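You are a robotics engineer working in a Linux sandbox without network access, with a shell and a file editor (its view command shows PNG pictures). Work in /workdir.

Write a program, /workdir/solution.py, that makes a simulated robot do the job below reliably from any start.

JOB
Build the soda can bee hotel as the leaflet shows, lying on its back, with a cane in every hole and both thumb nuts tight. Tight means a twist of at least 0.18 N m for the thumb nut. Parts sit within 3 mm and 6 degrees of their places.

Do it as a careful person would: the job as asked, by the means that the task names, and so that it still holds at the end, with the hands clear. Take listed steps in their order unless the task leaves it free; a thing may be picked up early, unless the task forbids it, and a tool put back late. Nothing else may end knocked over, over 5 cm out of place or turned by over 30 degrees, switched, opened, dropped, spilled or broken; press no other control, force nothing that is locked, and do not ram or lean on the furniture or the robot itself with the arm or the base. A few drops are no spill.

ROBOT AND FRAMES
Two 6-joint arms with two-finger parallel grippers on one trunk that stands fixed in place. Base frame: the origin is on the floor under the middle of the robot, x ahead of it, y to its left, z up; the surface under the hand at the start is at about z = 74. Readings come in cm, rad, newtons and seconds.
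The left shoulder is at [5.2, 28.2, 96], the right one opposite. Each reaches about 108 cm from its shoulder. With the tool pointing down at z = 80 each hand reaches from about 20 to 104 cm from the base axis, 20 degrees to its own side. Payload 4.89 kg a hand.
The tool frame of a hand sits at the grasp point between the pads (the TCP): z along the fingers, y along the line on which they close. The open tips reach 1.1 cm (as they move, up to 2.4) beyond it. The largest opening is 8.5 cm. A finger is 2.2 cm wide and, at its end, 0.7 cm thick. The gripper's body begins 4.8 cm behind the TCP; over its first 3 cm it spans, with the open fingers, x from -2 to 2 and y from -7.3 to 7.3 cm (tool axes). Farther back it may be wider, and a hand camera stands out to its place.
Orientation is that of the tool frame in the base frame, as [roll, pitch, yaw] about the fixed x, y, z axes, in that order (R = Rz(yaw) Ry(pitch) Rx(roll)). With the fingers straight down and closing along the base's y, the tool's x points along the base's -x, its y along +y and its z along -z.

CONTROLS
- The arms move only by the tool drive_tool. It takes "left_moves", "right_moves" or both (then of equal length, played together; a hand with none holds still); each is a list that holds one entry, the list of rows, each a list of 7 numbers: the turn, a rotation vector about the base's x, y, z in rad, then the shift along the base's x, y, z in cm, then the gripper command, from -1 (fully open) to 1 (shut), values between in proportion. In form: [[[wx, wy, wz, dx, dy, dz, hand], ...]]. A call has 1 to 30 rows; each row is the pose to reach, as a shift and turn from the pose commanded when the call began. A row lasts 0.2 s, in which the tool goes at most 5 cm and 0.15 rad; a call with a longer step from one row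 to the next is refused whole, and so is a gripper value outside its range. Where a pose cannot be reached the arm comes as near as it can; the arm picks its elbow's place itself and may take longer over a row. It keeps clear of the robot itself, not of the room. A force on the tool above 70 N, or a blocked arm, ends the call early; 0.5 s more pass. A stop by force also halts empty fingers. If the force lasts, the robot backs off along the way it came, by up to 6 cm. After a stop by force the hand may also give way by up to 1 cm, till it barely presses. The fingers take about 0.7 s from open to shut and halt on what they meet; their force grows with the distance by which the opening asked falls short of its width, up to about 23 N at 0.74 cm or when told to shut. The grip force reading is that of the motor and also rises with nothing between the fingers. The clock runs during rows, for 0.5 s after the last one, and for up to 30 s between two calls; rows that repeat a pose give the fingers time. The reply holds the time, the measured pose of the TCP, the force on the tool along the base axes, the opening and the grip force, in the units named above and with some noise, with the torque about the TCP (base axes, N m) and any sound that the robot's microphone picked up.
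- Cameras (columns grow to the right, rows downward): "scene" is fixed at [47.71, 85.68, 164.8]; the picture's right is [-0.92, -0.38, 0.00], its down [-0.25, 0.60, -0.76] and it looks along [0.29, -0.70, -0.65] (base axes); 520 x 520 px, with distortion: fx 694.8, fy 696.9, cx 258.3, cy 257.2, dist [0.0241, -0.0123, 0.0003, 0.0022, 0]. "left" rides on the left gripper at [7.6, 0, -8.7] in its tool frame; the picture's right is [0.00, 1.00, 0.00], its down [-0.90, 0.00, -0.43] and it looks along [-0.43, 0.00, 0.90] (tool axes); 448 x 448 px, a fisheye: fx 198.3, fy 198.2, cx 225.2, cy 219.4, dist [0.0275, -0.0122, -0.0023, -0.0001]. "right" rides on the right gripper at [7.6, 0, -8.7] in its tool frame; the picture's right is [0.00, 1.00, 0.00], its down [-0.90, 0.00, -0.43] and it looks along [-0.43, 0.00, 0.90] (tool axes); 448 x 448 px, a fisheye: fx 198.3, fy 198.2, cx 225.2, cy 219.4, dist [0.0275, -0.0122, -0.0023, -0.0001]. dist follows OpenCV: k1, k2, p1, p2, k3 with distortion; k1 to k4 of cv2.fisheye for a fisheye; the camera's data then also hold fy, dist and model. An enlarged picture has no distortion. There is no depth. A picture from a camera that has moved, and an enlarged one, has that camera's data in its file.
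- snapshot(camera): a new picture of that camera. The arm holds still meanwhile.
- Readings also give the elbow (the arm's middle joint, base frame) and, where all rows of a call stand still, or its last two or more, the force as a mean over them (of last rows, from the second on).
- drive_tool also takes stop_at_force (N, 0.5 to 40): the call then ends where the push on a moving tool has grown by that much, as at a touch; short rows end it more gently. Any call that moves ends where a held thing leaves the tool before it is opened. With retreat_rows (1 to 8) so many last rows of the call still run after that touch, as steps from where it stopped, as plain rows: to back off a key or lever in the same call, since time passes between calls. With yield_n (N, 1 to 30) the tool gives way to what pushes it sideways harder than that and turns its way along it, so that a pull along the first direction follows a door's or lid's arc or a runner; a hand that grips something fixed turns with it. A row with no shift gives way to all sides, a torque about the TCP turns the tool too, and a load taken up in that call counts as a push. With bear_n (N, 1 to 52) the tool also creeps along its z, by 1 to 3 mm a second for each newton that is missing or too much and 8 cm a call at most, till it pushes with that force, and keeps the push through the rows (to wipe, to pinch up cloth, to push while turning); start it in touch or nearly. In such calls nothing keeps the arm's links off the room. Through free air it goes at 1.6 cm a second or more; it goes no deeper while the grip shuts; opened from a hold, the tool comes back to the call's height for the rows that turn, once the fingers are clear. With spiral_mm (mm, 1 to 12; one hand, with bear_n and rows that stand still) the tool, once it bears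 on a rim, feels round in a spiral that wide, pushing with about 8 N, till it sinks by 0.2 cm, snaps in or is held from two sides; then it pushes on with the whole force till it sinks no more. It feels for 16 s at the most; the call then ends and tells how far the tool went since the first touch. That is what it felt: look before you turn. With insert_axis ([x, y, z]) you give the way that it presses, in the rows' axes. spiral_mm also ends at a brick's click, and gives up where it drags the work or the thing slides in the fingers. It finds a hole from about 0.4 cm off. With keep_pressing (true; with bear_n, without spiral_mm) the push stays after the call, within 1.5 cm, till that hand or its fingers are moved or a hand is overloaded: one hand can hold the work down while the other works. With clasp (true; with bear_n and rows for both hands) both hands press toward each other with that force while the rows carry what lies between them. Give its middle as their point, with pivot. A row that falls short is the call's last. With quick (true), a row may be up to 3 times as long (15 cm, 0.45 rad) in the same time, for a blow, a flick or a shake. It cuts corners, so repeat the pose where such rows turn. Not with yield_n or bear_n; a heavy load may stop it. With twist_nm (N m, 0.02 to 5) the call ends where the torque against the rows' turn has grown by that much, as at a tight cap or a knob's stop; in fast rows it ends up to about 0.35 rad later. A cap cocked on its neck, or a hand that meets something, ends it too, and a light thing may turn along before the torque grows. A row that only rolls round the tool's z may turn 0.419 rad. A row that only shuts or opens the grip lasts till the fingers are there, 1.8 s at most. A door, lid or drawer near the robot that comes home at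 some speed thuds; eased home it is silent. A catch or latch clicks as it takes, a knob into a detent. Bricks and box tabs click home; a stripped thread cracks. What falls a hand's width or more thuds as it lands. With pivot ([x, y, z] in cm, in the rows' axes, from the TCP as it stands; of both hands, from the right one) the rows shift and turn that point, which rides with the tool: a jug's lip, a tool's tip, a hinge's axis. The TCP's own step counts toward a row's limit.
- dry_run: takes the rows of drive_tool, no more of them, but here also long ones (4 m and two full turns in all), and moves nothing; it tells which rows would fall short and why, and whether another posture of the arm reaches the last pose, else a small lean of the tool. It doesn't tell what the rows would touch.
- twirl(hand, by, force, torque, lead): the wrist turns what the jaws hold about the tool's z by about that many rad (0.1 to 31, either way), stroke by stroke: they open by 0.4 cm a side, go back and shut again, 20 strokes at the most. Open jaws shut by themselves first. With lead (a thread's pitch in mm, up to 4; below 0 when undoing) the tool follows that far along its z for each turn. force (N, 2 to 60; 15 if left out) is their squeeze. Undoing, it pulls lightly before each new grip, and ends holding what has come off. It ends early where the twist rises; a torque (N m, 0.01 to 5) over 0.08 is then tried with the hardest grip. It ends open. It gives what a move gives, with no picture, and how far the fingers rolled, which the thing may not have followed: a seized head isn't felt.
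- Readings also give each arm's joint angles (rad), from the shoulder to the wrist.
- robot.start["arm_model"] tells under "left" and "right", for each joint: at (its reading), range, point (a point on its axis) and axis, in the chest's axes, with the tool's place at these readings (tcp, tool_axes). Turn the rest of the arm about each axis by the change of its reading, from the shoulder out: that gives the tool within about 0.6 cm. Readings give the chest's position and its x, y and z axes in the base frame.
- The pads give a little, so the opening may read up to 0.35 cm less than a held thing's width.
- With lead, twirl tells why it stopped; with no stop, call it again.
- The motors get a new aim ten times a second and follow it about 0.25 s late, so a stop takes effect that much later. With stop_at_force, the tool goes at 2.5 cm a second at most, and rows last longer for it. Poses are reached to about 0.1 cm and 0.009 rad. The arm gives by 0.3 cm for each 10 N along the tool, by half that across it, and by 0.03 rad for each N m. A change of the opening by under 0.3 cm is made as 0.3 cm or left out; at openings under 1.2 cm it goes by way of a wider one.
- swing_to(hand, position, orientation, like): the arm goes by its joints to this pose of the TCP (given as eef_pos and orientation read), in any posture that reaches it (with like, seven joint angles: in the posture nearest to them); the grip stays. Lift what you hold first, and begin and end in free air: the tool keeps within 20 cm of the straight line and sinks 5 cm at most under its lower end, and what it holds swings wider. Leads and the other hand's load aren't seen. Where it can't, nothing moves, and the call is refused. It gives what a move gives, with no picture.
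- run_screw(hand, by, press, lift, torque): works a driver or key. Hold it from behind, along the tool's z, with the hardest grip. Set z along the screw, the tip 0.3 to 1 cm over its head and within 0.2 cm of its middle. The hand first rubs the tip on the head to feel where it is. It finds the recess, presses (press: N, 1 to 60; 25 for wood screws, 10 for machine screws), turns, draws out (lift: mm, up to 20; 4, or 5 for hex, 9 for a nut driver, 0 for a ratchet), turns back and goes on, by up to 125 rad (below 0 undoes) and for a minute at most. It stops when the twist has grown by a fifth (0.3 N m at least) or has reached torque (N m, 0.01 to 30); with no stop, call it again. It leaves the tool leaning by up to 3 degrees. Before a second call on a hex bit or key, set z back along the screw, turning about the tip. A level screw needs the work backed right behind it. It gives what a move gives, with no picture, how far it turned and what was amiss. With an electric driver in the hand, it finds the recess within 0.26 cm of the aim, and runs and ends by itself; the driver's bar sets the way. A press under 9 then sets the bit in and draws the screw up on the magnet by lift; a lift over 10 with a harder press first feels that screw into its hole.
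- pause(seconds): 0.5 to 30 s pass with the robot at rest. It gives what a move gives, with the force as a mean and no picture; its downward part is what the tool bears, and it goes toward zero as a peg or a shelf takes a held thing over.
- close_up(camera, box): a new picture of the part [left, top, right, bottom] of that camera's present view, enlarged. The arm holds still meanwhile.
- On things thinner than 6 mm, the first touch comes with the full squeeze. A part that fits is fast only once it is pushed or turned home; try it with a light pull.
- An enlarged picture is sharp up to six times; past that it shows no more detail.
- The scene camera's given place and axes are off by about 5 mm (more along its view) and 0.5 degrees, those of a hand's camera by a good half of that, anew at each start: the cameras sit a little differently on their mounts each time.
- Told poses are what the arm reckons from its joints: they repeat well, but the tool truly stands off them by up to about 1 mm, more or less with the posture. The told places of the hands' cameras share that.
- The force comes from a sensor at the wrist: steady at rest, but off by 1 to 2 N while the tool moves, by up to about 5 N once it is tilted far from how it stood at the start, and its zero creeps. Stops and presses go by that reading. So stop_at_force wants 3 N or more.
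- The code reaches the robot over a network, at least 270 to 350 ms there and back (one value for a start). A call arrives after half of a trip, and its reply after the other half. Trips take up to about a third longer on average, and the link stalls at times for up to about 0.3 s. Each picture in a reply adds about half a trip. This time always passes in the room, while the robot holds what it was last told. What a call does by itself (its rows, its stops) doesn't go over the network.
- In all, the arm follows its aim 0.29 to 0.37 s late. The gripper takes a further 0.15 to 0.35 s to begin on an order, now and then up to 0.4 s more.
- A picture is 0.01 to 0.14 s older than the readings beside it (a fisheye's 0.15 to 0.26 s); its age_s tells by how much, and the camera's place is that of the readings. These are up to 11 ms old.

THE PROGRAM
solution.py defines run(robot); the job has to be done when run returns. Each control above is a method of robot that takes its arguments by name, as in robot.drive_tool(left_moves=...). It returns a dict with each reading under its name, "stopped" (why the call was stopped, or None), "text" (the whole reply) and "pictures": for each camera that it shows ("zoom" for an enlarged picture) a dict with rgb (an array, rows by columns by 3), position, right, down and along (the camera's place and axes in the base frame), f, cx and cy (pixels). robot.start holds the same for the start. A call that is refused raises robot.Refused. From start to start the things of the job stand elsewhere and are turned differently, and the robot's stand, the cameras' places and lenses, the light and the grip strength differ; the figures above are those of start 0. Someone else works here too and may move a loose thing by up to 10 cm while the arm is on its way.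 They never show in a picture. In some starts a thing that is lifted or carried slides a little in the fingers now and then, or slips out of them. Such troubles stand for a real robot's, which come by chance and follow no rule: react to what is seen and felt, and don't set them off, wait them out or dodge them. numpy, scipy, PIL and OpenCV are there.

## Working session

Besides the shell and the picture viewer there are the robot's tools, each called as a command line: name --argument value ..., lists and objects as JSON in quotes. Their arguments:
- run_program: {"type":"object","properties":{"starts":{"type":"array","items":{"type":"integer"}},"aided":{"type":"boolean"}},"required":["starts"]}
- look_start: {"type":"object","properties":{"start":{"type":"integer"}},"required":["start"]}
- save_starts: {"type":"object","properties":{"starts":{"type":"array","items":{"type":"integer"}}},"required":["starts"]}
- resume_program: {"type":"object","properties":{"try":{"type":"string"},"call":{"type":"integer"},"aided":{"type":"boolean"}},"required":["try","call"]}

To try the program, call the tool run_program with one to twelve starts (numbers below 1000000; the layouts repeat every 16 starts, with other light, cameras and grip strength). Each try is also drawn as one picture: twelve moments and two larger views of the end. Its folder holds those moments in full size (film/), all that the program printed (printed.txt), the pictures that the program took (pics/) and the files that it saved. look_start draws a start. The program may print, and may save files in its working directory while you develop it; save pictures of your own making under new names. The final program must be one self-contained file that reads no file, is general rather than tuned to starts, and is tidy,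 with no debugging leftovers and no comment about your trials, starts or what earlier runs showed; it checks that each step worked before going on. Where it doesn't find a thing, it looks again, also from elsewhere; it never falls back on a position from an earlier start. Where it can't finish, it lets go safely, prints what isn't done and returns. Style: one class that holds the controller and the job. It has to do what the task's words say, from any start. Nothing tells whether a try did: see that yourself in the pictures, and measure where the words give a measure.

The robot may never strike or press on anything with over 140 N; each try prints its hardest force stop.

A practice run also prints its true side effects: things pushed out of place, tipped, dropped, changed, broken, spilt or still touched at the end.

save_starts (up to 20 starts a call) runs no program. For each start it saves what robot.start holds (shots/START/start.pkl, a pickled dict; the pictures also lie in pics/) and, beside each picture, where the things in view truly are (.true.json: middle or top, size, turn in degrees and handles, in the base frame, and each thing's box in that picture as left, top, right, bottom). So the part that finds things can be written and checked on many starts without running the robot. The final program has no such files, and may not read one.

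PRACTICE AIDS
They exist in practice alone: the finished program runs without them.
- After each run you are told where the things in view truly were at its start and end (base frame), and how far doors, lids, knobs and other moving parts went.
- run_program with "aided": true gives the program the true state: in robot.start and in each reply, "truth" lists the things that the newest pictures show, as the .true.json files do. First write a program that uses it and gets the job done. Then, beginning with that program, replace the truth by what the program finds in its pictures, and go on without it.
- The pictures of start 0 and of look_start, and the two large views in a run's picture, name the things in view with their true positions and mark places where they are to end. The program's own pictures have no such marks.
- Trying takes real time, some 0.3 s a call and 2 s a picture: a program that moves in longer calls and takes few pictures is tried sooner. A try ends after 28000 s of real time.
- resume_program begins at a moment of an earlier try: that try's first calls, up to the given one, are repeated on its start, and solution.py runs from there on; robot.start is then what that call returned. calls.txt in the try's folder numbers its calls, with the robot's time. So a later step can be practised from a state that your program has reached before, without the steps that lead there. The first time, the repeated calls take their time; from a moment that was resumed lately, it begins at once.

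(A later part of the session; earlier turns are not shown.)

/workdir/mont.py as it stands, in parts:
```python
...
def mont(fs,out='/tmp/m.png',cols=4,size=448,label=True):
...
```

```bash
cd /workdir; d=runs/004_start10; ls $d; cat $d/log.txt; python3 - <<'E'
import pickle,mont
D=pickle.load(open('runs/004_start10/shots.pkl','rb'))
S=D['shots']
print([(i,s['tag'],round(s['f'])) for i,s in enumerate(S)])
mont.mont([S[i]['rgb'] for i in (0,5,8,9,11,12,14,15,49,50,52,55)],cols=4)
E
```

```text
calls.txt
film
film.png
log.txt
pics
printed.txt
shots.pkl
solution.py
short 0.431 [69.571, -22.601, 90.801]
short 0.338 [69.553, -22.77, 90.801]
short 4.846 [65.935, -26.38, 90.932]
short 0.687 [76.384, -2.709, 96.071]
short 0.828 [76.118, -4.37, 95.95]
[(0, 'plate', 778), (1, 'plate', 778), (2, 'plate', 778), (3, 'plate', 780), (4, 'plate', 778), (5, 'plate', 770), (6, 'plate', 778), (7, 'plate', 803), (8, 'nut', 1671), (9, 'nut', 1671), (10, 'nut', 1671), (11, 'roof', 691), (12, 'roof', 685), (13, 'roof', 691), (14, 'board', 542), (15, 'board', 823), (16, 'board', 962), (17, 'board', 1059), (18, 'board', 908), (19, 'board', 565), (20, 'board', 835), (21, 'board', 1029), (22, 'board', 1148), (23, 'board', 954), (24, 'board', 542), (25, 'board', 832), (26, 'board', 851), (27, 'board', 1062), (28, 'board', 1030), (29, 'board', 546), (30, 'board', 902), (31, 'board', 1101), (32, 'board', 977), (33, 'board', 801), (34, 'board', 547), (35, 'board', 932), (36, 'board', 824), (37, 'board', 941), (38, 'board', 1074), (39, 'board', 535), (40, 'board', 1023), (41, 'board', 871), (42, 'board', 825), (43, 'board', 982), (44, 'board', 543), (45, 'board', 848), (46, 'board', 946), (47, 'board', 1018), (48, 'board', 916), (49, 'can', 909), (50, 'can', 953), (51, 'can', 954), (52, 'canes', 585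), (53, 'canes', 1143), (54, 'canes', 612), (55, 'canes', 1232), (56, 'canes', 606), (57, 'canes', 1215), (58, 'canes', 633), (59, 'canes', 1292), (60, 'board', 543), (61, 'board', 546), (62, 'board', 543), (63, 'board', 542), (64, 'board', 530)]
```

View /tmp/m.png

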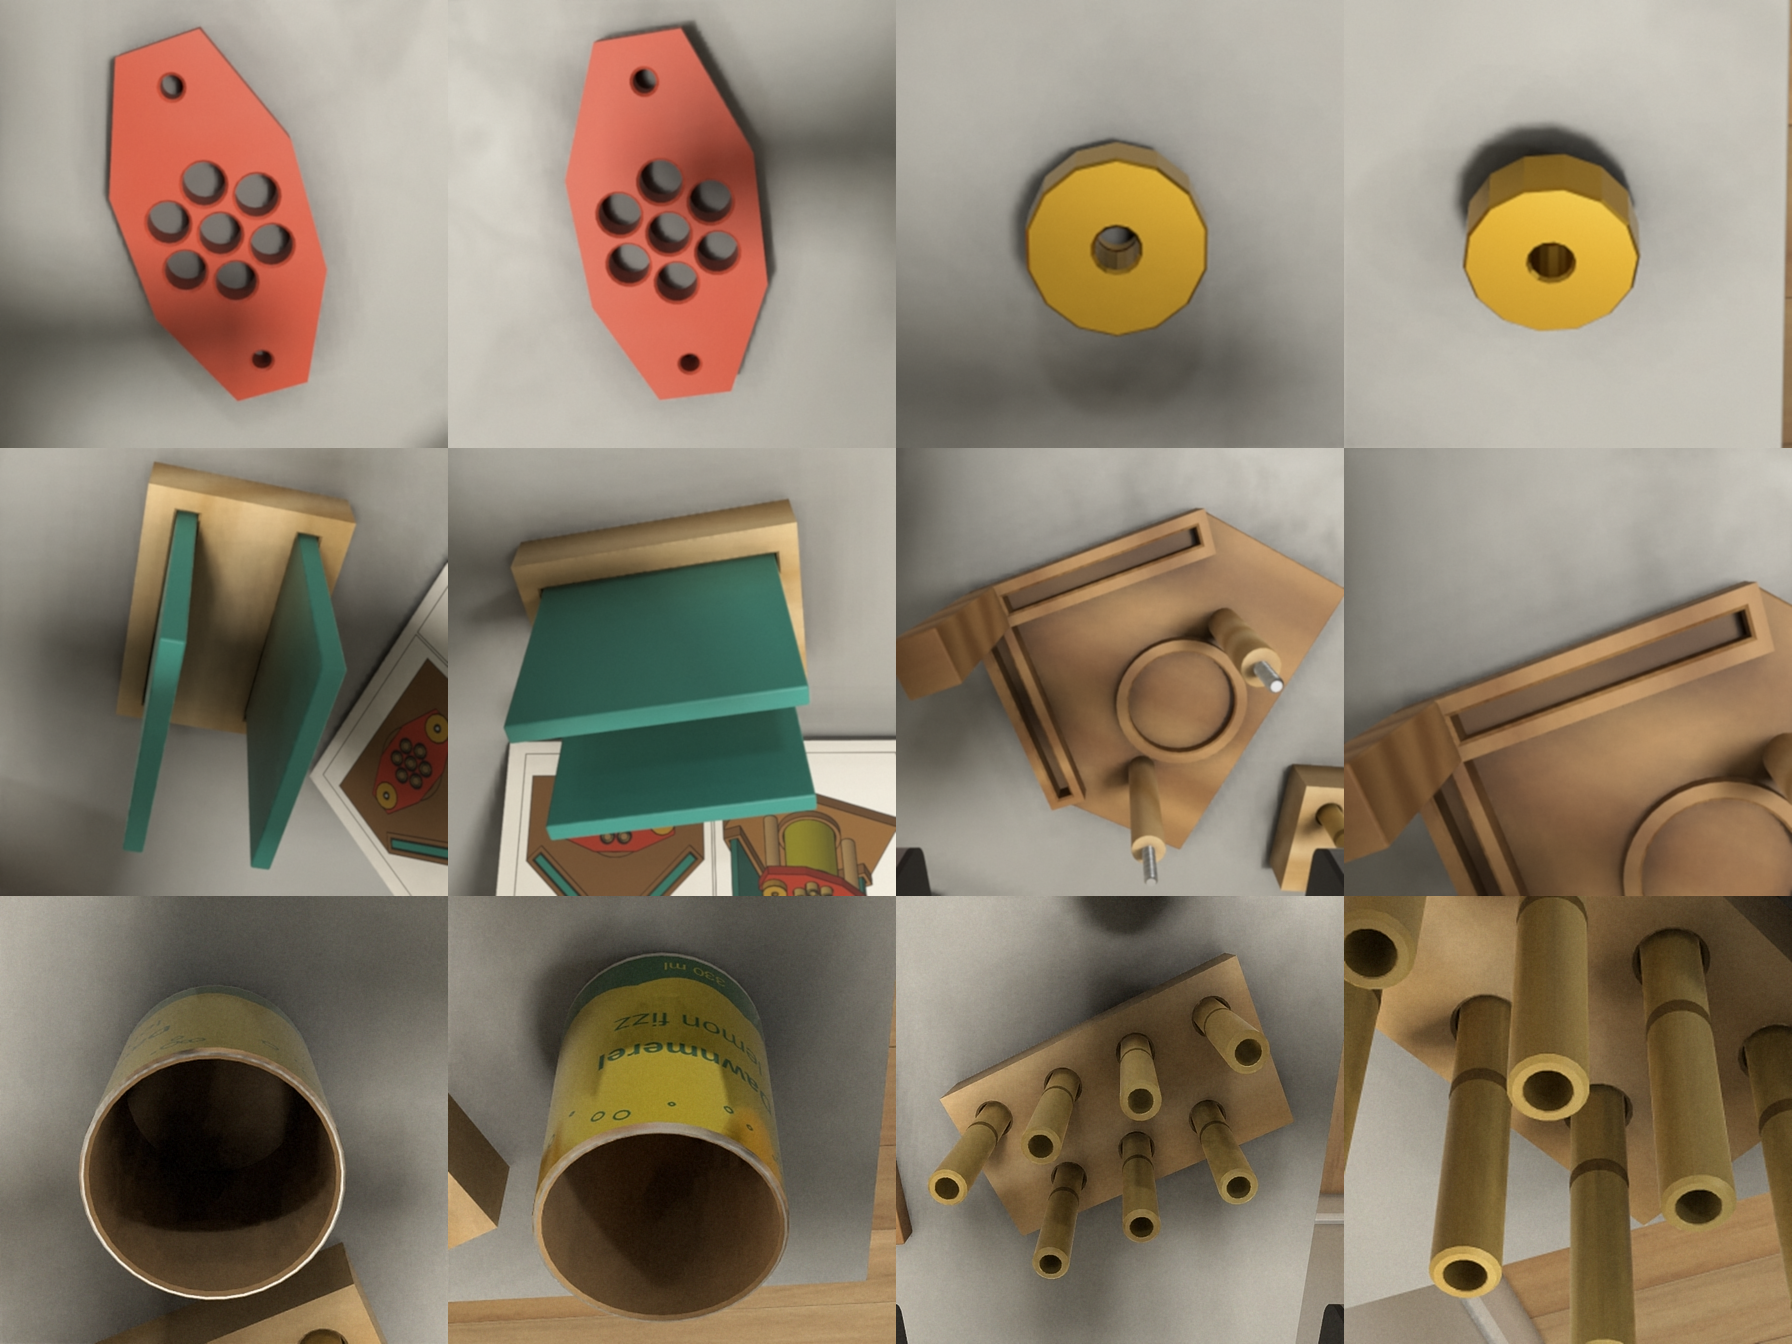

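```bash
cd /workdir; cat > dev/fit.py <<'E'
import numpy as np, cv2, pickle
from scipy.spatial.transform import Rotation
from scipy.optimize import least_squares
inv=np.linalg.inv
def rot(v): return Rotation.from_rotvec(v).as_matrix()
def frame(p=(0,0,0), R=np.eye(3)):
    T=np.eye(4); T[:3,:3]=R; T[:3,3]=p; return T
def flat(x,y,z,yaw=0.): return frame((x,y,z),rot([0,0,yaw]))
def carry(T,P): return np.asarray(P,float)@T[:3,:3].T+T[:3,3]
def twist(v): return frame(v[:3],rot(v[3:6]))
def campose(p): return frame(p['position'],np.array([p['right'],p['down'],p['along']]).T)
def proj(s,C,P):
    c=carry(inv(C),P); return c[...,:2]/c[...,2:]*s['f']+[s['cx'],s['cy']]
def seg(a,b,n):
    a,b=np.array(a,float),np.array(b,float); u=(np.arange(n)+.5)/n*.9+.05
    return np.c_[a+u[:,None]*(b-a),np.tile((b-a)/np.linalg.norm(b-a),(n,1))]
def loop(poly,z,n):
    return np.vstack([seg([*poly[i],z],[*poly[(i+1)%len(poly)],z],n) for i in range(len(poly))])
def circ(x,y,z,r,n):
    a=np.arange(n)*2*np.pi/n; return np.c_[x+r*np.cos(a),y+r*np.sin(a),z+0*a,-np.sin(a),np.cos(a),0*a]
def sides(x,y,r,z0,z1,eye,n):
    d=eye[:2]-[x,y]; a=np.arctan2(d[1],d[0]); b=np.arccos(min(1,r/np.linalg.norm(d)))
    return np.vstack([seg([x+r*np.cos(a+k*b),y+r*np.sin(a+k*b),z0],[x+r*np.cos(a+k*b),y+r*np.sin(a+k*b),z1],n) for k in(-1,1)])
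def ngon(x,y,r,n=20,ph=0): a=ph+np.arange(n)*2*np.pi/n; return np.c_[x+r*np.cos(a),y+r*np.sin(a)]
def prism(poly,z0,z1):
    poly=np.array(poly,float); e=np.roll(poly,-1,0)-poly; n=np.c_[e[:,1],-e[:,0]]; n/=np.linalg.norm(n,axis=1)[:,None]
    n*=np.sign(((poly-poly.mean(0))*n).sum(1))[:,None]
    return np.vstack([np.c_[n,0*n[:,0],(n*poly).sum(1)],[0,0,1,z1],[0,0,-1,-z0]])
def hidden(P,eye,solids,eps=0.03):
    h=np.zeros(len(P),bool); D=eye-P
    for S in solids:
        a=D@S[:,:3].T; b=S[:,3]-eps-P@S[:,:3].T
        with np.errstate(all='ignore'): t=b/a
        lo=np.where(a<0,t,0).max(1).clip(0); hi=np.where(a>0,t,1).min(1)
        h|=lo<hi
    return h
def prep(s):
    if 'img' not in s: s['img']=cv2.GaussianBlur(s['rgb'].astype(np.float32),(0,0),0.9)
    return s['img']
def search(s,uv,n,R):
    img=prep(s); k=np.arange(-R-1,R+1.01,.5); t=np.c_[-n[:,1],n[:,0]]; pr=0
    for j in(-1.5,0,1.5):
        q=(uv+j*t)[:,None]+k[None,:,None]*n[:,None]
        pr=pr+cv2.remap(img,q[...,0].astype(np.float32),q[...,1].astype(np.float32),cv2.INTER_CUBIC)/3
    g=np.linalg.norm(pr[:,2:]-pr[:,:-2],axis=2); k=k[1:-1]
    pk=(g[:,1:-1]>=g[:,2:])&(g[:,1:-1]>g[:,:-2])
    sc=np.where(pk,np.sqrt(g[:,1:-1])*np.exp(-.5*(k[1:-1]/(.7*R))**2),0); i=sc.argmax(1)+1; r=np.arange(len(i))
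    a,b,c=g[r,i-1],g[r,i],g[r,i+1]
    return k[i]+.25*(a-c)/np.minimum(a-2*b+c,-1e-6), np.where(sc.max(1)>0,b,0)
def bundle(S,model,par,free,prior={},Rs=(12,8,5,3,3,2,2),gmin=3):
    """model(par,shot_index,shot)-> C, T, edges, solids"""
    par=dict(par)
    for R in Rs:
        obs=[]
        for i,s in enumerate(S):
            C,T,E,sol=model(par,i,s); Cm=inv(T)@C
            uv=proj(s,Cm,E[:,:3]); d=proj(s,Cm,E[:,:3]+.01*E[:,3:6])-uv; d/=np.linalg.norm(d,axis=1)[:,None]; n=np.c_[-d[:,1],d[:,0]]
            ok=~hidden(E[:,:3],Cm[:3,3],sol)&(uv>R+3).all(1)&(uv<s['rgb'].shape[0]-R-4).all(1)
            o,g=search(s,uv,n,R); ok&=g>gmin
            obs.append((np.where(ok)[0],n[ok],((uv+o[:,None]*n)*n).sum(1)[ok],np.minimum(g[ok]/15,1)))
        def res(x,split=False):
            p=dict(par); p.update(zip(free,x)); out=[]
            for i,(s,(ix,n,b,w)) in enumerate(zip(S,obs)):
                C,T,E,_=model(p,i,s); out.append(((proj(s,inv(T)@C,E[ix,:3])*n).sum(1)-b)*(1 if split else w))
            if split: return out
            return np.concatenate(out+[[(p[k]-m)/sg for k,(m,sg) in prior.items() if k in free]])
        x=np.array([par[k] for k in free],float)
        for it in range(3):
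            r=res(x); J=np.array([(res(x+1e-5*e)-r)/1e-5 for e in np.eye(len(x))]).T
            w=1/(1+(r/(R/5))**2); npri=sum(k in free for k in prior)
            if npri: w[-npri:]=1
            x=x-np.linalg.solve(J.T@(J*w[:,None])+1e-6*np.eye(len(x)),J.T@(w*r))
        par.update(zip(free,x))
    rs=res(x,True)
    return par,[(len(r),round(float(np.median(abs(r))),2)) if len(r) else None for r in rs]
def draw(s,C,T,E,sol,k=2):
    im=cv2.resize(s['rgb'],None,fx=k,fy=k,interpolation=cv2.INTER_CUBIC); Cm=inv(T)@C
    for u in proj(s,Cm,E[~hidden(E[:,:3],Cm[:3,3],sol),:3]):
        if abs(u).max()<2000: cv2.circle(im,tuple(np.round(((u+.5)*k-.5)*16).astype(int).tolist()),16,(0,255,255),-1,cv2.LINE_AA,4)
    return im
MK=['mx','my','mz','ma','mb','mc']
def mount(p,pre=''): return twist([p[pre+k] for k in MK])
def show(p,keys=None): print({k:round(float(v),4) for k,v in p.items() if keys is None or k in keys})
E
cat > dev/g1.py <<'E'
import sys; sys.path+=['dev','.']
from fit import *; import mont
D=pickle.load(open('runs/004_start10/shots.pkl','rb')); S=D['shots'][:8]
print(np.round(inv(S[0]['tool'])@campose(S[0]),4))
def model(p,i,s):
    a,b,c,d=p['a'],p['b'],p['c'],p['d']
    poly=[(a,b),(c,d),(-c,d),(-a,b),(-a,-b),(-c,-d),(c,-d),(a,-b)]
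    E=[loop(poly,p['h'],12)]
    for k in range(7):
        r=p['pitch']*(k>0); E.append(circ(r*np.cos(k*np.pi/3),r*np.sin(k*np.pi/3),p['h'],p['rh'],20))
    for k in(-1,1): E.append(circ(k*p['st'],0,p['h'],p['rs'],16))
    return campose(s)@mount(p)@twist([p.get(f'v{i}{k}',0) for k in range(6)]),flat(p['x'],p['y'],p['z'],p['yaw']),np.vstack(E),[]
p=dict(x=69.7,y=-22.7,z=74,yaw=np.radians(-162),a=6.1,b=1.4,c=2.3,d=3.0,h=1.2,pitch=1.7,rh=.76,st=4.7,rs=.42,**{k:0 for k in MK})
pri={k:(0,.3 if k in MK[:3] else .005) for k in MK}
p,r=bundle(S,model,p,['x','y','yaw']+MK,pri,Rs=(20,12,8,5)); show(p); print(r)
p,r=bundle(S,model,p,['x','y','z','yaw','a','b','c','d','pitch','rh','st','rs']+MK,pri,Rs=(8,5,3,3,2,2)); show(p); print(r)
pickle.dump(p,open('dev/p_plate.pkl','wb'))
mont.mont([draw(S[i],*model(p,i,S[i])) for i in (0,3)],size=896)
E
python3 dev/g1.py
```

```text
[[-2.1000e-03 -9.0260e-01 -4.3060e-01  7.6327e+00]
 [ 1.0000e+00 -1.5000e-03 -1.6000e-03 -6.0400e-02]
 [ 8.0000e-04 -4.3060e-01  9.0260e-01 -8.6753e+00]
 [ 0.0000e+00  0.0000e+00  0.0000e+00  1.0000e+00]]
{'x': 69.7331, 'y': -22.7714, 'z': 74.0, 'yaw': -2.8337, 'a': 6.1, 'b': 1.4, 'c': 2.3, 'd': 3.0, 'h': 1.2, 'pitch': 1.7, 'rh': 0.76, 'st': 4.7, 'rs': 0.42, 'mx': 0.1834, 'my': -0.1232, 'mz': -0.1431, 'ma': -0.0015, 'mb': -0.0051, 'mc': -0.007}
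[(268, 1.11), (266, 1.14), (268, 0.99), (268, 0.86), (268, 0.94), (268, 0.92), (268, 0.67), (265, 1.68)]
{'x': 69.7503, 'y': -22.7812, 'z': 73.9681, 'yaw': -2.8363, 'a': 6.1758, 'b': 1.3152, 'c': 2.2289, 'd': 3.041, 'h': 1.2, 'pitch': 1.733, 'rh': 0.6915, 'st': 4.8355, 'rs': 0.3477, 'mx': 0.1061, 'my': 0.0741, 'mz': -0.3302, 'ma': 0.0046, 'mb': -0.0028, 'mc': -0.0019}
[(268, 0.29), (267, 0.39), (263, 0.19), (267, 0.4), (264, 0.2), (265, 0.13), (268, 0.22), (268, 0.4)]
```

View /tmp/m.png

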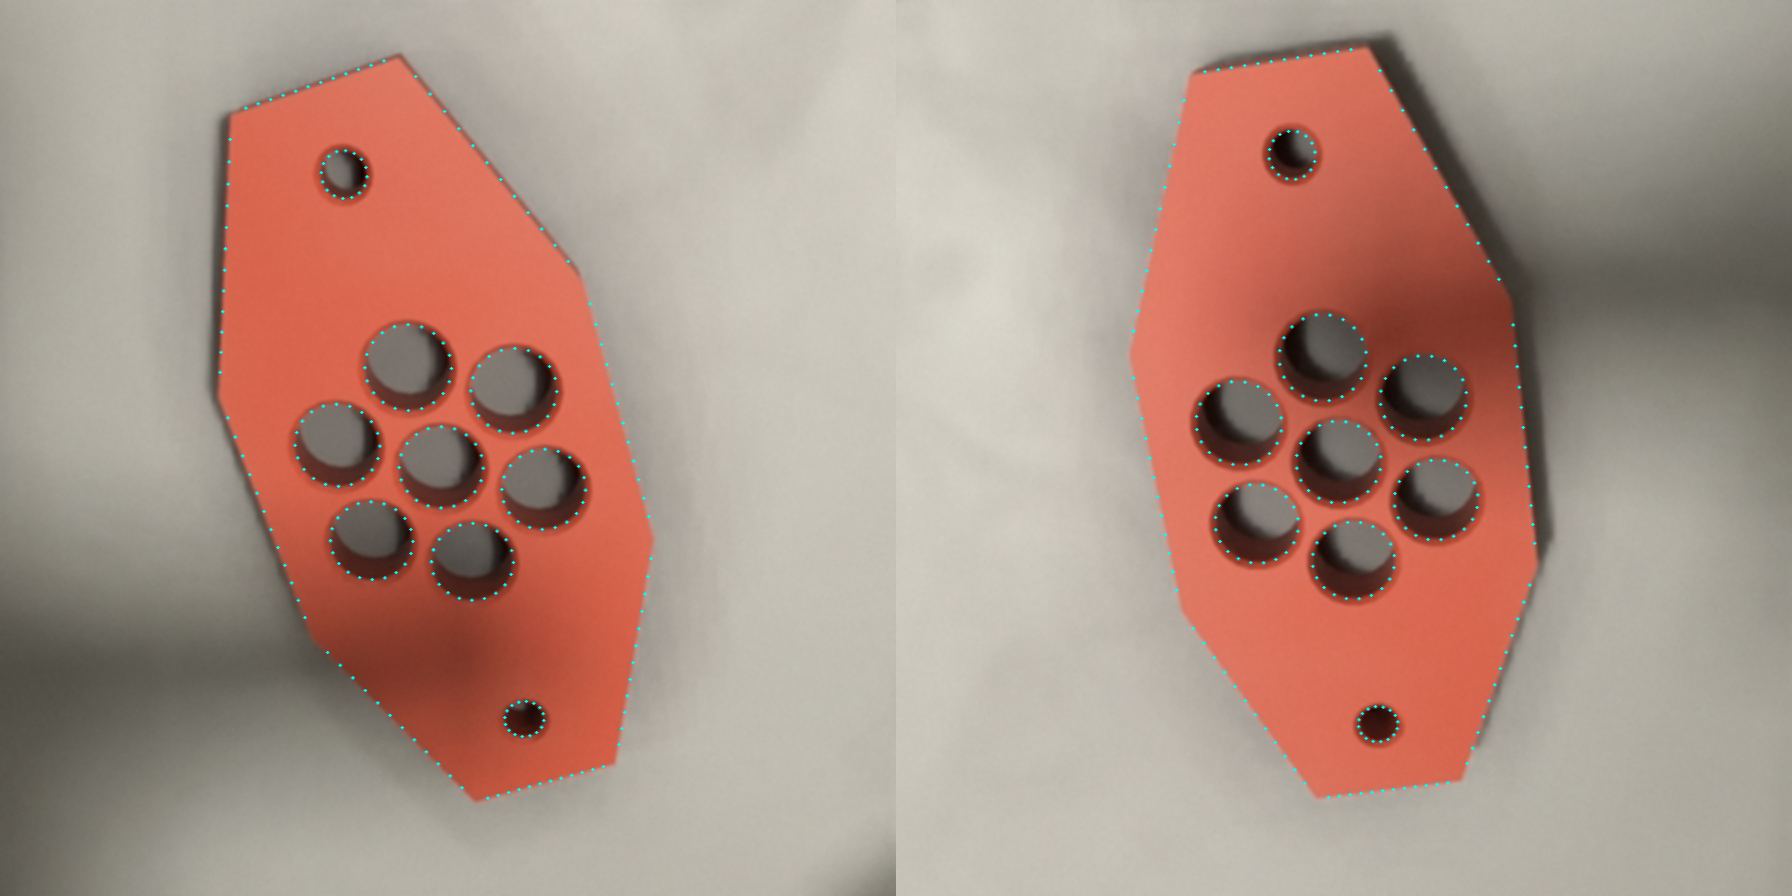

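```bash
cd /workdir; cat > dev/g2.py <<'E'
import sys; sys.path+=['dev','.']
from fit import *; import mont
exec(open('dev/g1.py').read().split("p=dict(")[0].split("import mont")[1])
p=pickle.load(open('dev/p_plate.pkl','rb')); p.update(a=6.1,d=3.0,mz=0,b=1.3,c=2.2,pitch=1.71,st=4.77)
pri={k:(0,.3 if k in MK[:3] else .005) for k in MK}
p,r=bundle(S,model,p,['x','y','z','yaw','b','c','pitch','rh','st','rs']+MK,pri,Rs=(8,5,3,3,2,2)); show(p); print(r)
pickle.dump(p,open('dev/p_plate.pkl','wb'))
S=D['shots']; T=flat(76.3,-3.5,74,np.radians(-177))
out=[]
for i,z in((44,1.2),(44,2.7)):
    g=np.arange(880)/40-11; X,Y=np.meshgrid(g,-g); P=carry(T,np.stack([X,Y,z+0*X],-1))
    uv=proj(S[i],campose(S[i])@mount(p),P).astype(np.float32)
    im=cv2.remap(S[i]['rgb'],uv[...,0],uv[...,1],cv2.INTER_CUBIC)
    for k in range(-10,11,2):
        u=int((k+11)*40); cv2.line(im,(u,0),(u,879),(0,0,255),1); cv2.line(im,(0,u),(879,u),(0,0,255),1); cv2.putText(im,str(k),(u,12),0,.4,(255,255,0)); cv2.putText(im,str(-k),(0,u),0,.4,(255,255,0))
    out.append(im)
mont.mont(out,size=880)
E
python3 dev/g2.py
```

```text
[[-2.1000e-03 -9.0260e-01 -4.3060e-01  7.6327e+00]
 [ 1.0000e+00 -1.5000e-03 -1.6000e-03 -6.0400e-02]
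 [ 8.0000e-04 -4.3060e-01  9.0260e-01 -8.6753e+00]
 [ 0.0000e+00  0.0000e+00  0.0000e+00  1.0000e+00]]
{'x': 69.7498, 'y': -22.782, 'z': 73.9605, 'yaw': -2.8363, 'a': 6.1, 'b': 1.298, 'c': 2.2055, 'd': 3.0, 'h': 1.2, 'pitch': 1.7114, 'rh': 0.6829, 'st': 4.7749, 'rs': 0.3434, 'mx': 0.1083, 'my': 0.0097, 'mz': -0.0028, 'ma': 0.004, 'mb': -0.003, 'mc': -0.0019}
[(268, 0.29), (268, 0.4), (265, 0.21), (265, 0.41), (263, 0.19), (264, 0.12), (268, 0.23), (268, 0.38)]
```

View /tmp/m.png

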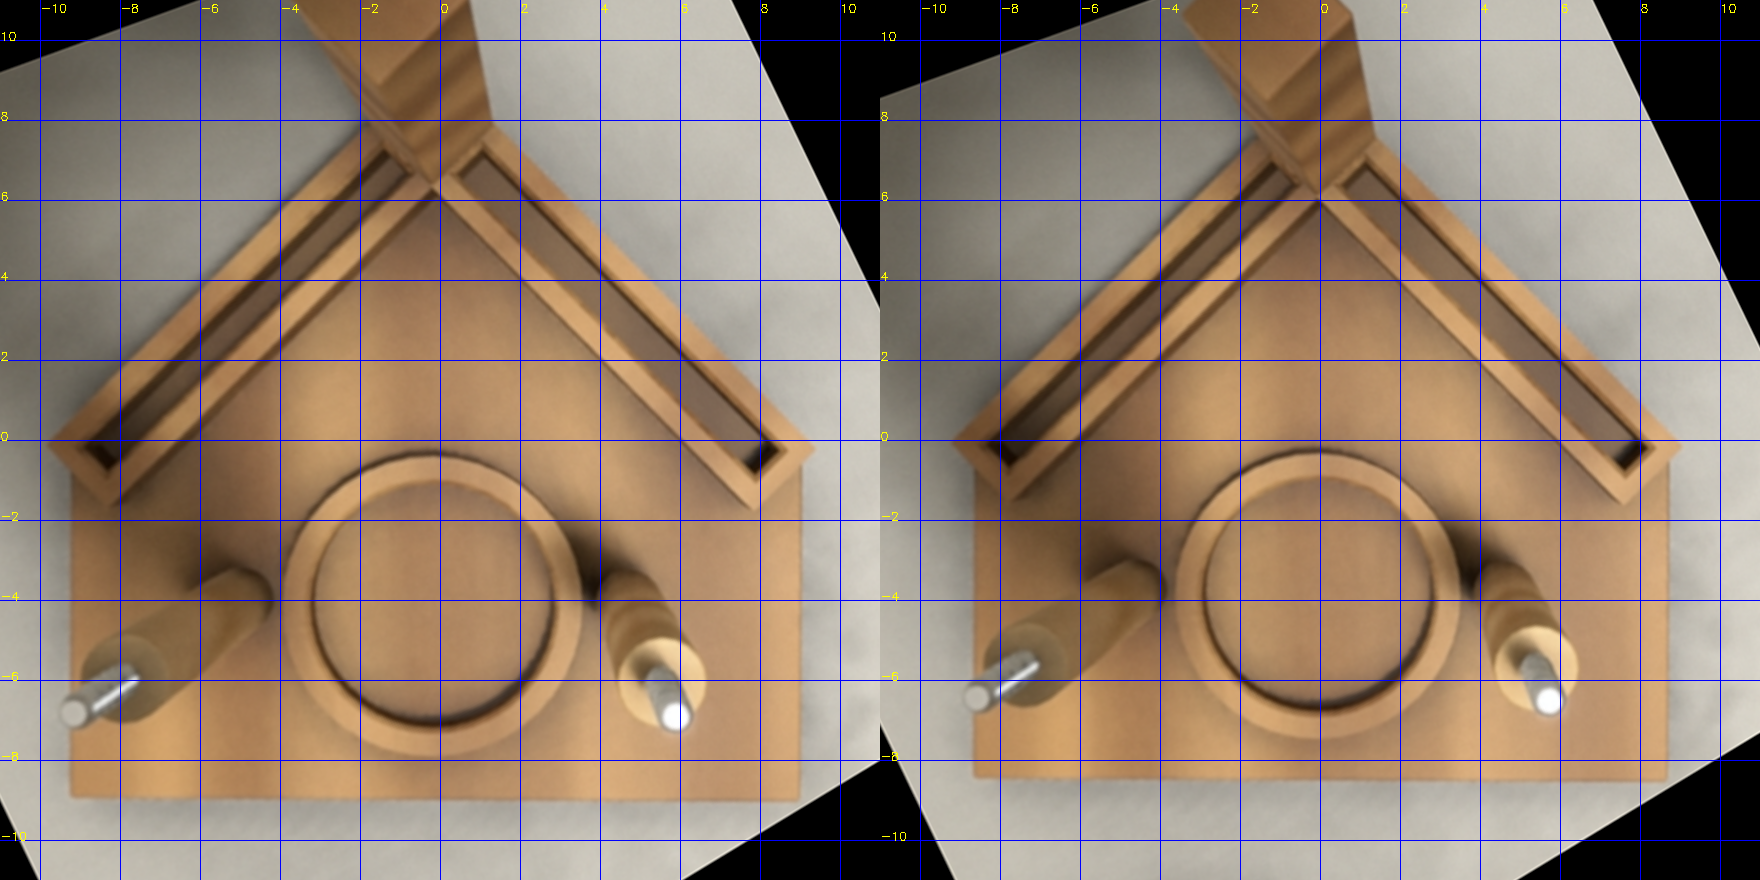

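```bash
cd /workdir; cat > dev/g3.py <<'E'
import sys; sys.path+=['dev','.']
from fit import *; import mont
D=pickle.load(open('runs/004_start10/shots.pkl','rb')); S=D['shots'][14:49]
pp=pickle.load(open('dev/p_plate.pkl','rb'))
q=np.sqrt(.5)
def geom(p,eye):
    w,f,ap,t=p['w'],p['f'],p['ap'],p['t']
    pent=[(-w,f),(w,f),(w,ap-w),(0,ap),(-w,ap-w)]
    E=[seg((-w,f,t),(w,f,t),24),loop(pent,0,10)]; sol=[prism(pent,0,t)]
    for k in(-1,1):
        E.append(seg((k*w,f,t),(k*w,ap-w-.3,t),14))
        def R(a,b): return (k*q*(a-b),p['ap2']-q*(a+b))   # a along the slope, b inward
        box=[R(p['a0'],p['b0']),R(p['a1'],p['b0']),R(p['a1'],p['b1']),R(p['a0'],p['b1'])]
        slot=[R(p['s0'],p['c0']),R(p['s1'],p['c0']),R(p['s1'],p['c1']),R(p['s0'],p['c1'])]
        for poly in(box,slot):
            for j,n in enumerate((16,4,16,4)):
                if poly is box and j==3: continue
                E.append(seg((*poly[j],p['zs']),(*poly[(j+1)%4],p['zs']),n))
        sol.append(prism(box,0,p['zs']))
        x=k*p['st']
        E+= [circ(x,0,p['zp'],p['rp'],20),sides(x,0,p['rp'],t+2,p['zp']-.3,eye,8),sides(x,0,p['rs'],p['zp']+.3,p['zt']-.2,eye,5),circ(x,0,p['zt'],p['rt'],10)]
        sol+=[prism(ngon(x,0,p['rp']),0,p['zp']),prism(ngon(x,0,p['rt']),0,p['zt'])]
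    d=p['rd']; c=p['ry']; dia=[(0,c+d),(d,c),(0,c-d),(-d,c)]
    E+=[loop(dia,p['zr'],6)]+[seg((*v,p['zs']+.5),(*v,p['zr']),10) for v in dia]; sol.append(prism(dia,0,p['zr']))
    E+=[circ(0,0,p['zg'],p['ri'],40),circ(0,0,p['zg'],p['ro'],40)]
    return np.vstack(E),sol
cache={}
def model(p,i,s):
    C=campose(s)@mount(p); T=flat(p['x'],p['y'],p['z'],p['yaw'])
    return (C,T)+geom(p,(inv(T)@C)[:3,3])
T=flat(76.3,-3.5,74,np.radians(-177))@flat(0,-4,0)
G=dict(w=9,f=-5,ap=13,t=1.5,ap2=13.0,a0=2,a1=13,b0=0,b1=2.05,s0=2.35,s1=12.5,c0=.55,c1=1.5,zs=2.7,st=4.775,zp=10,rp=.8,rs=.3,zt=12.3,rt=.25,rd=1.4,ry=11.5,zr=12.3,zg=2.3,ri=3,ro=3.65)
p=dict(x=T[0,3],y=T[1,3],z=73.96,yaw=np.radians(-177),**G,**{k:pp[k] for k in MK})
import os
if os.path.exists('dev/p_board.pkl'): p=pickle.load(open('dev/p_board.pkl','rb'))
gk=[k for k in G if k not in('a0','ap2')]
if __name__=='__main__':
    S=S[::5]+S[2::5]+S[3::5]
    p,r=bundle(S,model,p,['x','y','yaw']+gk,{k:(G[k],.3) for k in gk},Rs=eval(sys.argv[1])); show(p); print(r)
    pickle.dump(p,open('dev/p_board.pkl','wb'))
    mont.mont([draw(S[i],*model(p,i,S[i])) for i in (1,4)],size=896)
E
time python3 dev/g3.py "(10,7,5,4,3)"
```

```text
{'x': 76.1894, 'y': 0.4343, 'z': 73.96, 'yaw': -3.0941, 'w': 9.0616, 'f': -4.9732, 'ap': 12.9735, 't': 1.5216, 'ap2': 13.0, 'a0': 2.0, 'a1': 12.9248, 'b0': 0.0153, 'b1': 2.1299, 's0': 2.2937, 's1': 12.3306, 'c0': 0.6487, 'c1': 1.515, 'zs': 2.8971, 'st': 4.7693, 'zp': 10.107, 'rp': 0.7846, 'rs': 0.2899, 'zt': 12.4428, 'rt': 0.195, 'rd': 1.4573, 'ry': 11.4439, 'zr': 12.3302, 'zg': 2.3765, 'ri': 2.9643, 'ro': 3.6011, 'mx': 0.1083, 'my': 0.0097, 'mz': -0.0028, 'ma': 0.004, 'mb': -0.003, 'mc': -0.0019}
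[(433, 0.38), (406, 0.6), (431, 0.42), (424, 0.37), (438, 0.44), (430, 0.38), (436, 0.33), (167, 0.64), (160, 0.96), (173, 0.49), (138, 0.32), (191, 0.57), (143, 0.32), (163, 0.36), (170, 0.7), (153, 0.43), (161, 0.77), (208, 0.37), (199, 0.51), (195, 0.45), (171, 0.5)]
real	0m12.188s
user	0m13.805s
sys	0m0.124s
```

View /tmp/m.png

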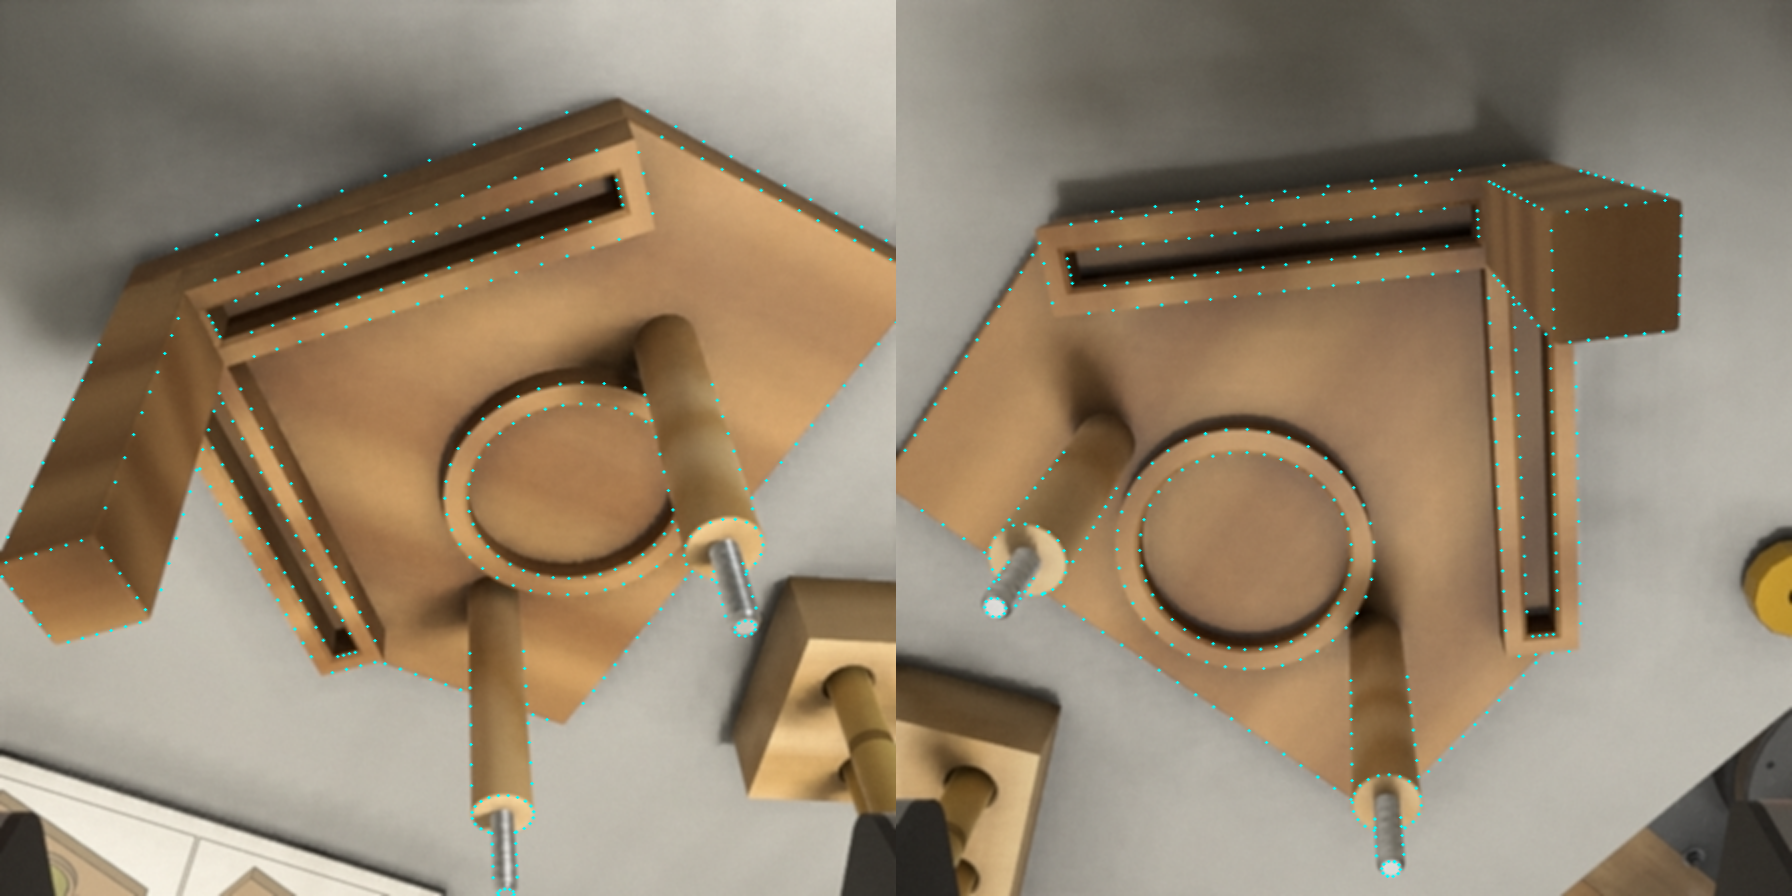

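```bash
cd /workdir; cat > dev/g4.py <<'E'
import sys; sys.path+=['dev','.']
from g3 import *
SS=D['shots']
S=SS[14:49]
p,r=bundle(S,model,p,['x','y','z','yaw']+gk+MK,{**{k:(G[k],.3) for k in gk},**{k:(pp[k],.01 if k in MK[:3] else .001) for k in MK}},Rs=(3,2,2)); show(p); print(r)
pickle.dump(p,open('dev/p_board.pkl','wb'))
L=dict(p,**{k:0 for k in MK}); pri={k:(0,.3 if k in MK[:3] else .005) for k in MK}
L,r=bundle(SS[60:65],model,L,MK,pri,Rs=(14,10,7,5,3,2)); show(L,MK); print(r)
L,r=bundle(SS[60:65],model,L,MK+['x','y','z','yaw'],pri,Rs=(3,2,2)); show(L,MK+['x','y','z','yaw']); print(r)
pickle.dump(L,open('dev/p_left.pkl','wb'))
E
time python3 dev/g4.py
cat > dev/g5.py <<'E'
import sys; sys.path+=['dev','.']
from fit import *; import mont
D=pickle.load(open('runs/004_start10/shots.pkl','rb')); SS=D['shots']
MR=mount(pickle.load(open('dev/p_board.pkl','rb'))); ML=mount(pickle.load(open('dev/p_left.pkl','rb')))
out=[]
def nut(p,i,s):
    return campose(s)@MR,flat(p['x'],p['y'],p['z'],p['yaw']),np.vstack([loop(ngon(0,0,p['r'],14),1.4,4),circ(0,0,1.4,p['ri'],20),loop(ngon(0,0,p['r'],14),p['z0'],4)]),[prism(ngon(0,0,p['r'],14),0,1.4)]
p=dict(x=62.8,y=-9.1,z=74,yaw=np.radians(116),r=1.42,ri=.38,z0=0)
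p,r=bundle(SS[8:11],nut,p,list(p),Rs=(14,8,5,3)); show(p); print(r); out+=[draw(SS[i],*nut(p,0,SS[i])) for i in(8,9)]
def can(p,i,s):
    C=campose(s)@ML; T=flat(p['x'],p['y'],p['z']); eye=(inv(T)@C)[:3,3]
    return C,T,np.vstack([circ(0,0,8.5,p['r'],50),circ(0,0,8.5,p['ri'],50),circ(0,0,p['z0'],p['r'],50),sides(0,0,p['rs'],.5,8,eye,12)]),[prism(ngon(0,0,p['r']-.05,30),0,8.5)]
p=dict(x=65.6,y=17.9,z=74,r=2.9,ri=2.65,z0=0,rs=2.88)
p,r=bundle(SS[49:52],can,p,list(p),Rs=(10,6,4,3)); show(p); print(r); out+=[draw(SS[i],*can(p,0,SS[i])) for i in(49,50)]
H=[(-5.25,-1.8),(-1.75,-1.8),(1.75,-1.8),(5.25,-1.8),(-3.5,1.8),(0,1.8),(3.5,1.8)]
def canes(p,i,s):
    C=campose(s)@ML; T=flat(p['x'],p['y'],p['z'],p['yaw']); eye=(inv(T)@C)[:3,3]; E=[];sol=[]
    for x,y in H:
        x*=p['sx'];y*=p['sy']
        E+=[circ(x,y,10.9,p['r'],20),circ(x,y,10.9,p['ri'],16),sides(x,y,p['rs'],3.2,10.6,eye,10)]; sol.append(prism(ngon(x,y,p['rs']),0,10.9))
    b=[(-7,-3.8),(7,-3.8),(7,3.8),(-7,3.8)]; E.append(loop(b,3,10))
    return C,T,np.vstack(E),sol
p=dict(x=77.2,y=17.3,z=74,yaw=np.radians(-65),sx=1,sy=1,r=.62,ri=.35,rs=.62)
p,r=bundle(SS[52:60],canes,p,list(p),Rs=(10,6,4,3,2)); show(p); print(r); out+=[draw(SS[i],*canes(p,0,SS[i])) for i in(55,58)]
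def roof(p,i,s):
    E=[];sol=[]
    for k in(-1,1):
        y=k*p['g'];b=[(-p['l'],y-p['t']),(p['l'],y-p['t']),(p['l'],y+p['t']),(-p['l'],y+p['t'])]
        E+=[loop(b,11.3,10)]+[seg((*v,2.6),(*v,11.3),10) for v in b]; sol.append(prism(b,0,11.3))
    return campose(s)@MR,flat(p['x'],p['y'],p['z'],p['yaw']),np.vstack(E),sol
p=dict(x=88.75,y=-25.25,z=74,yaw=np.radians(-80),g=2.5,l=5,t=.4)
p,r=bundle(SS[11:14],roof,p,list(p),Rs=(8,6,4,3,2)); show(p); print(r); out+=[draw(SS[i],*roof(p,0,SS[i])) for i in(11,13)]
mont.mont(out,size=500)
E
python3 dev/g5.py
```

```text
{'x': 76.1946, 'y': 0.434, 'z': 74.0918, 'yaw': -3.0952, 'w': 9.0691, 'f': -4.9845, 'ap': 12.9879, 't': 1.3696, 'ap2': 13.0, 'a0': 2.0, 'a1': 12.9219, 'b0': 0.0153, 'b1': 2.1291, 's0': 2.29, 's1': 12.3335, 'c0': 0.6487, 'c1': 1.5069, 'zs': 2.7529, 'st': 4.7816, 'zp': 9.9579, 'rp': 0.7852, 'rs': 0.2894, 'zt': 12.2936, 'rt': 0.1963, 'rd': 1.4591, 'ry': 11.4528, 'zr': 12.1803, 'zg': 2.2697, 'ri': 2.9506, 'ro': 3.5984, 'mx': 0.091, 'my': -0.0119, 'mz': -0.0084, 'ma': 0.0035, 'mb': -0.0026, 'mc': -0.0008}
[(427, 0.37), (170, 0.52), (156, 0.53), (161, 0.62), (198, 0.53), (405, 0.51), (194, 0.92), (157, 0.72), (151, 0.47), (188, 0.54), (420, 0.4), (165, 0.45), (169, 0.4), (157, 0.62), (158, 0.77), (422, 0.37), (156, 0.23), (136, 0.35), (207, 0.4), (212, 0.47), (417, 0.45), (148, 0.93), (190, 0.54), (197, 0.52), (169, 1.02), (425, 0.3), (123, 0.57), (139, 0.3), (193, 0.26), (161, 0.41), (423, 0.31), (149, 0.27), (162, 0.36), (172, 0.48), (188, 0.45)]
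{'mx': 0.1792, 'my': -0.0316, 'mz': 0.113, 'ma': -0.0008, 'mb': 0.0005, 'mc': -0.0006}
[(429, 0.36), (410, 0.45), (419, 0.6), (425, 0.5), (406, 0.79)]
{'x': 76.2025, 'y': 0.3961, 'z': 74.2218, 'yaw': -3.094, 'mx': 0.1786, 'my': 0.0556, 'mz': 0.0126, 'ma': -0.0006, 'mb': 0.0005, 'mc': -0.0004}
[(426, 0.3), (409, 0.4), (416, 0.33), (426, 0.27), (430, 0.26)]
{'x': 62.8869, 'y': -9.0882, 'z': 74.0118, 'yaw': 2.1061, 'r': 1.3811, 'ri': 0.3831, 'z0': 0.0087}
[(103, 0.79), (91, 0.72), (84, 1.08)]
{'x': 65.6441, 'y': 17.8574, 'z': 74.0583, 'r': 2.906, 'ri': 2.686, 'z0': 0.454, 'rs': 2.8923}
[(145, 0.76), (147, 0.41), (149, 0.41)]
{'x': 77.2742, 'y': 17.2184, 'z': 74.0771, 'yaw': -1.1369, 'sx': 0.9953, 'sy': 1.0816, 'r': 0.5866, 'ri': 0.3938, 'rs': 0.6366}
[(376, 0.91), (181, 0.95), (395, 0.68), (179, 0.86), (363, 0.82), (202, 0.78), (371, 0.92), (157, 0.69)]
{'x': 88.8047, 'y': -25.3014, 'z': 73.9976, 'yaw': -1.4051, 'g': 2.4975, 'l': 4.9593, 't': 0.3835}
[(129, 0.31), (112, 0.31), (140, 0.41)]
real	0m16.200s
user	0m17.195s
sys	0m0.131s
```

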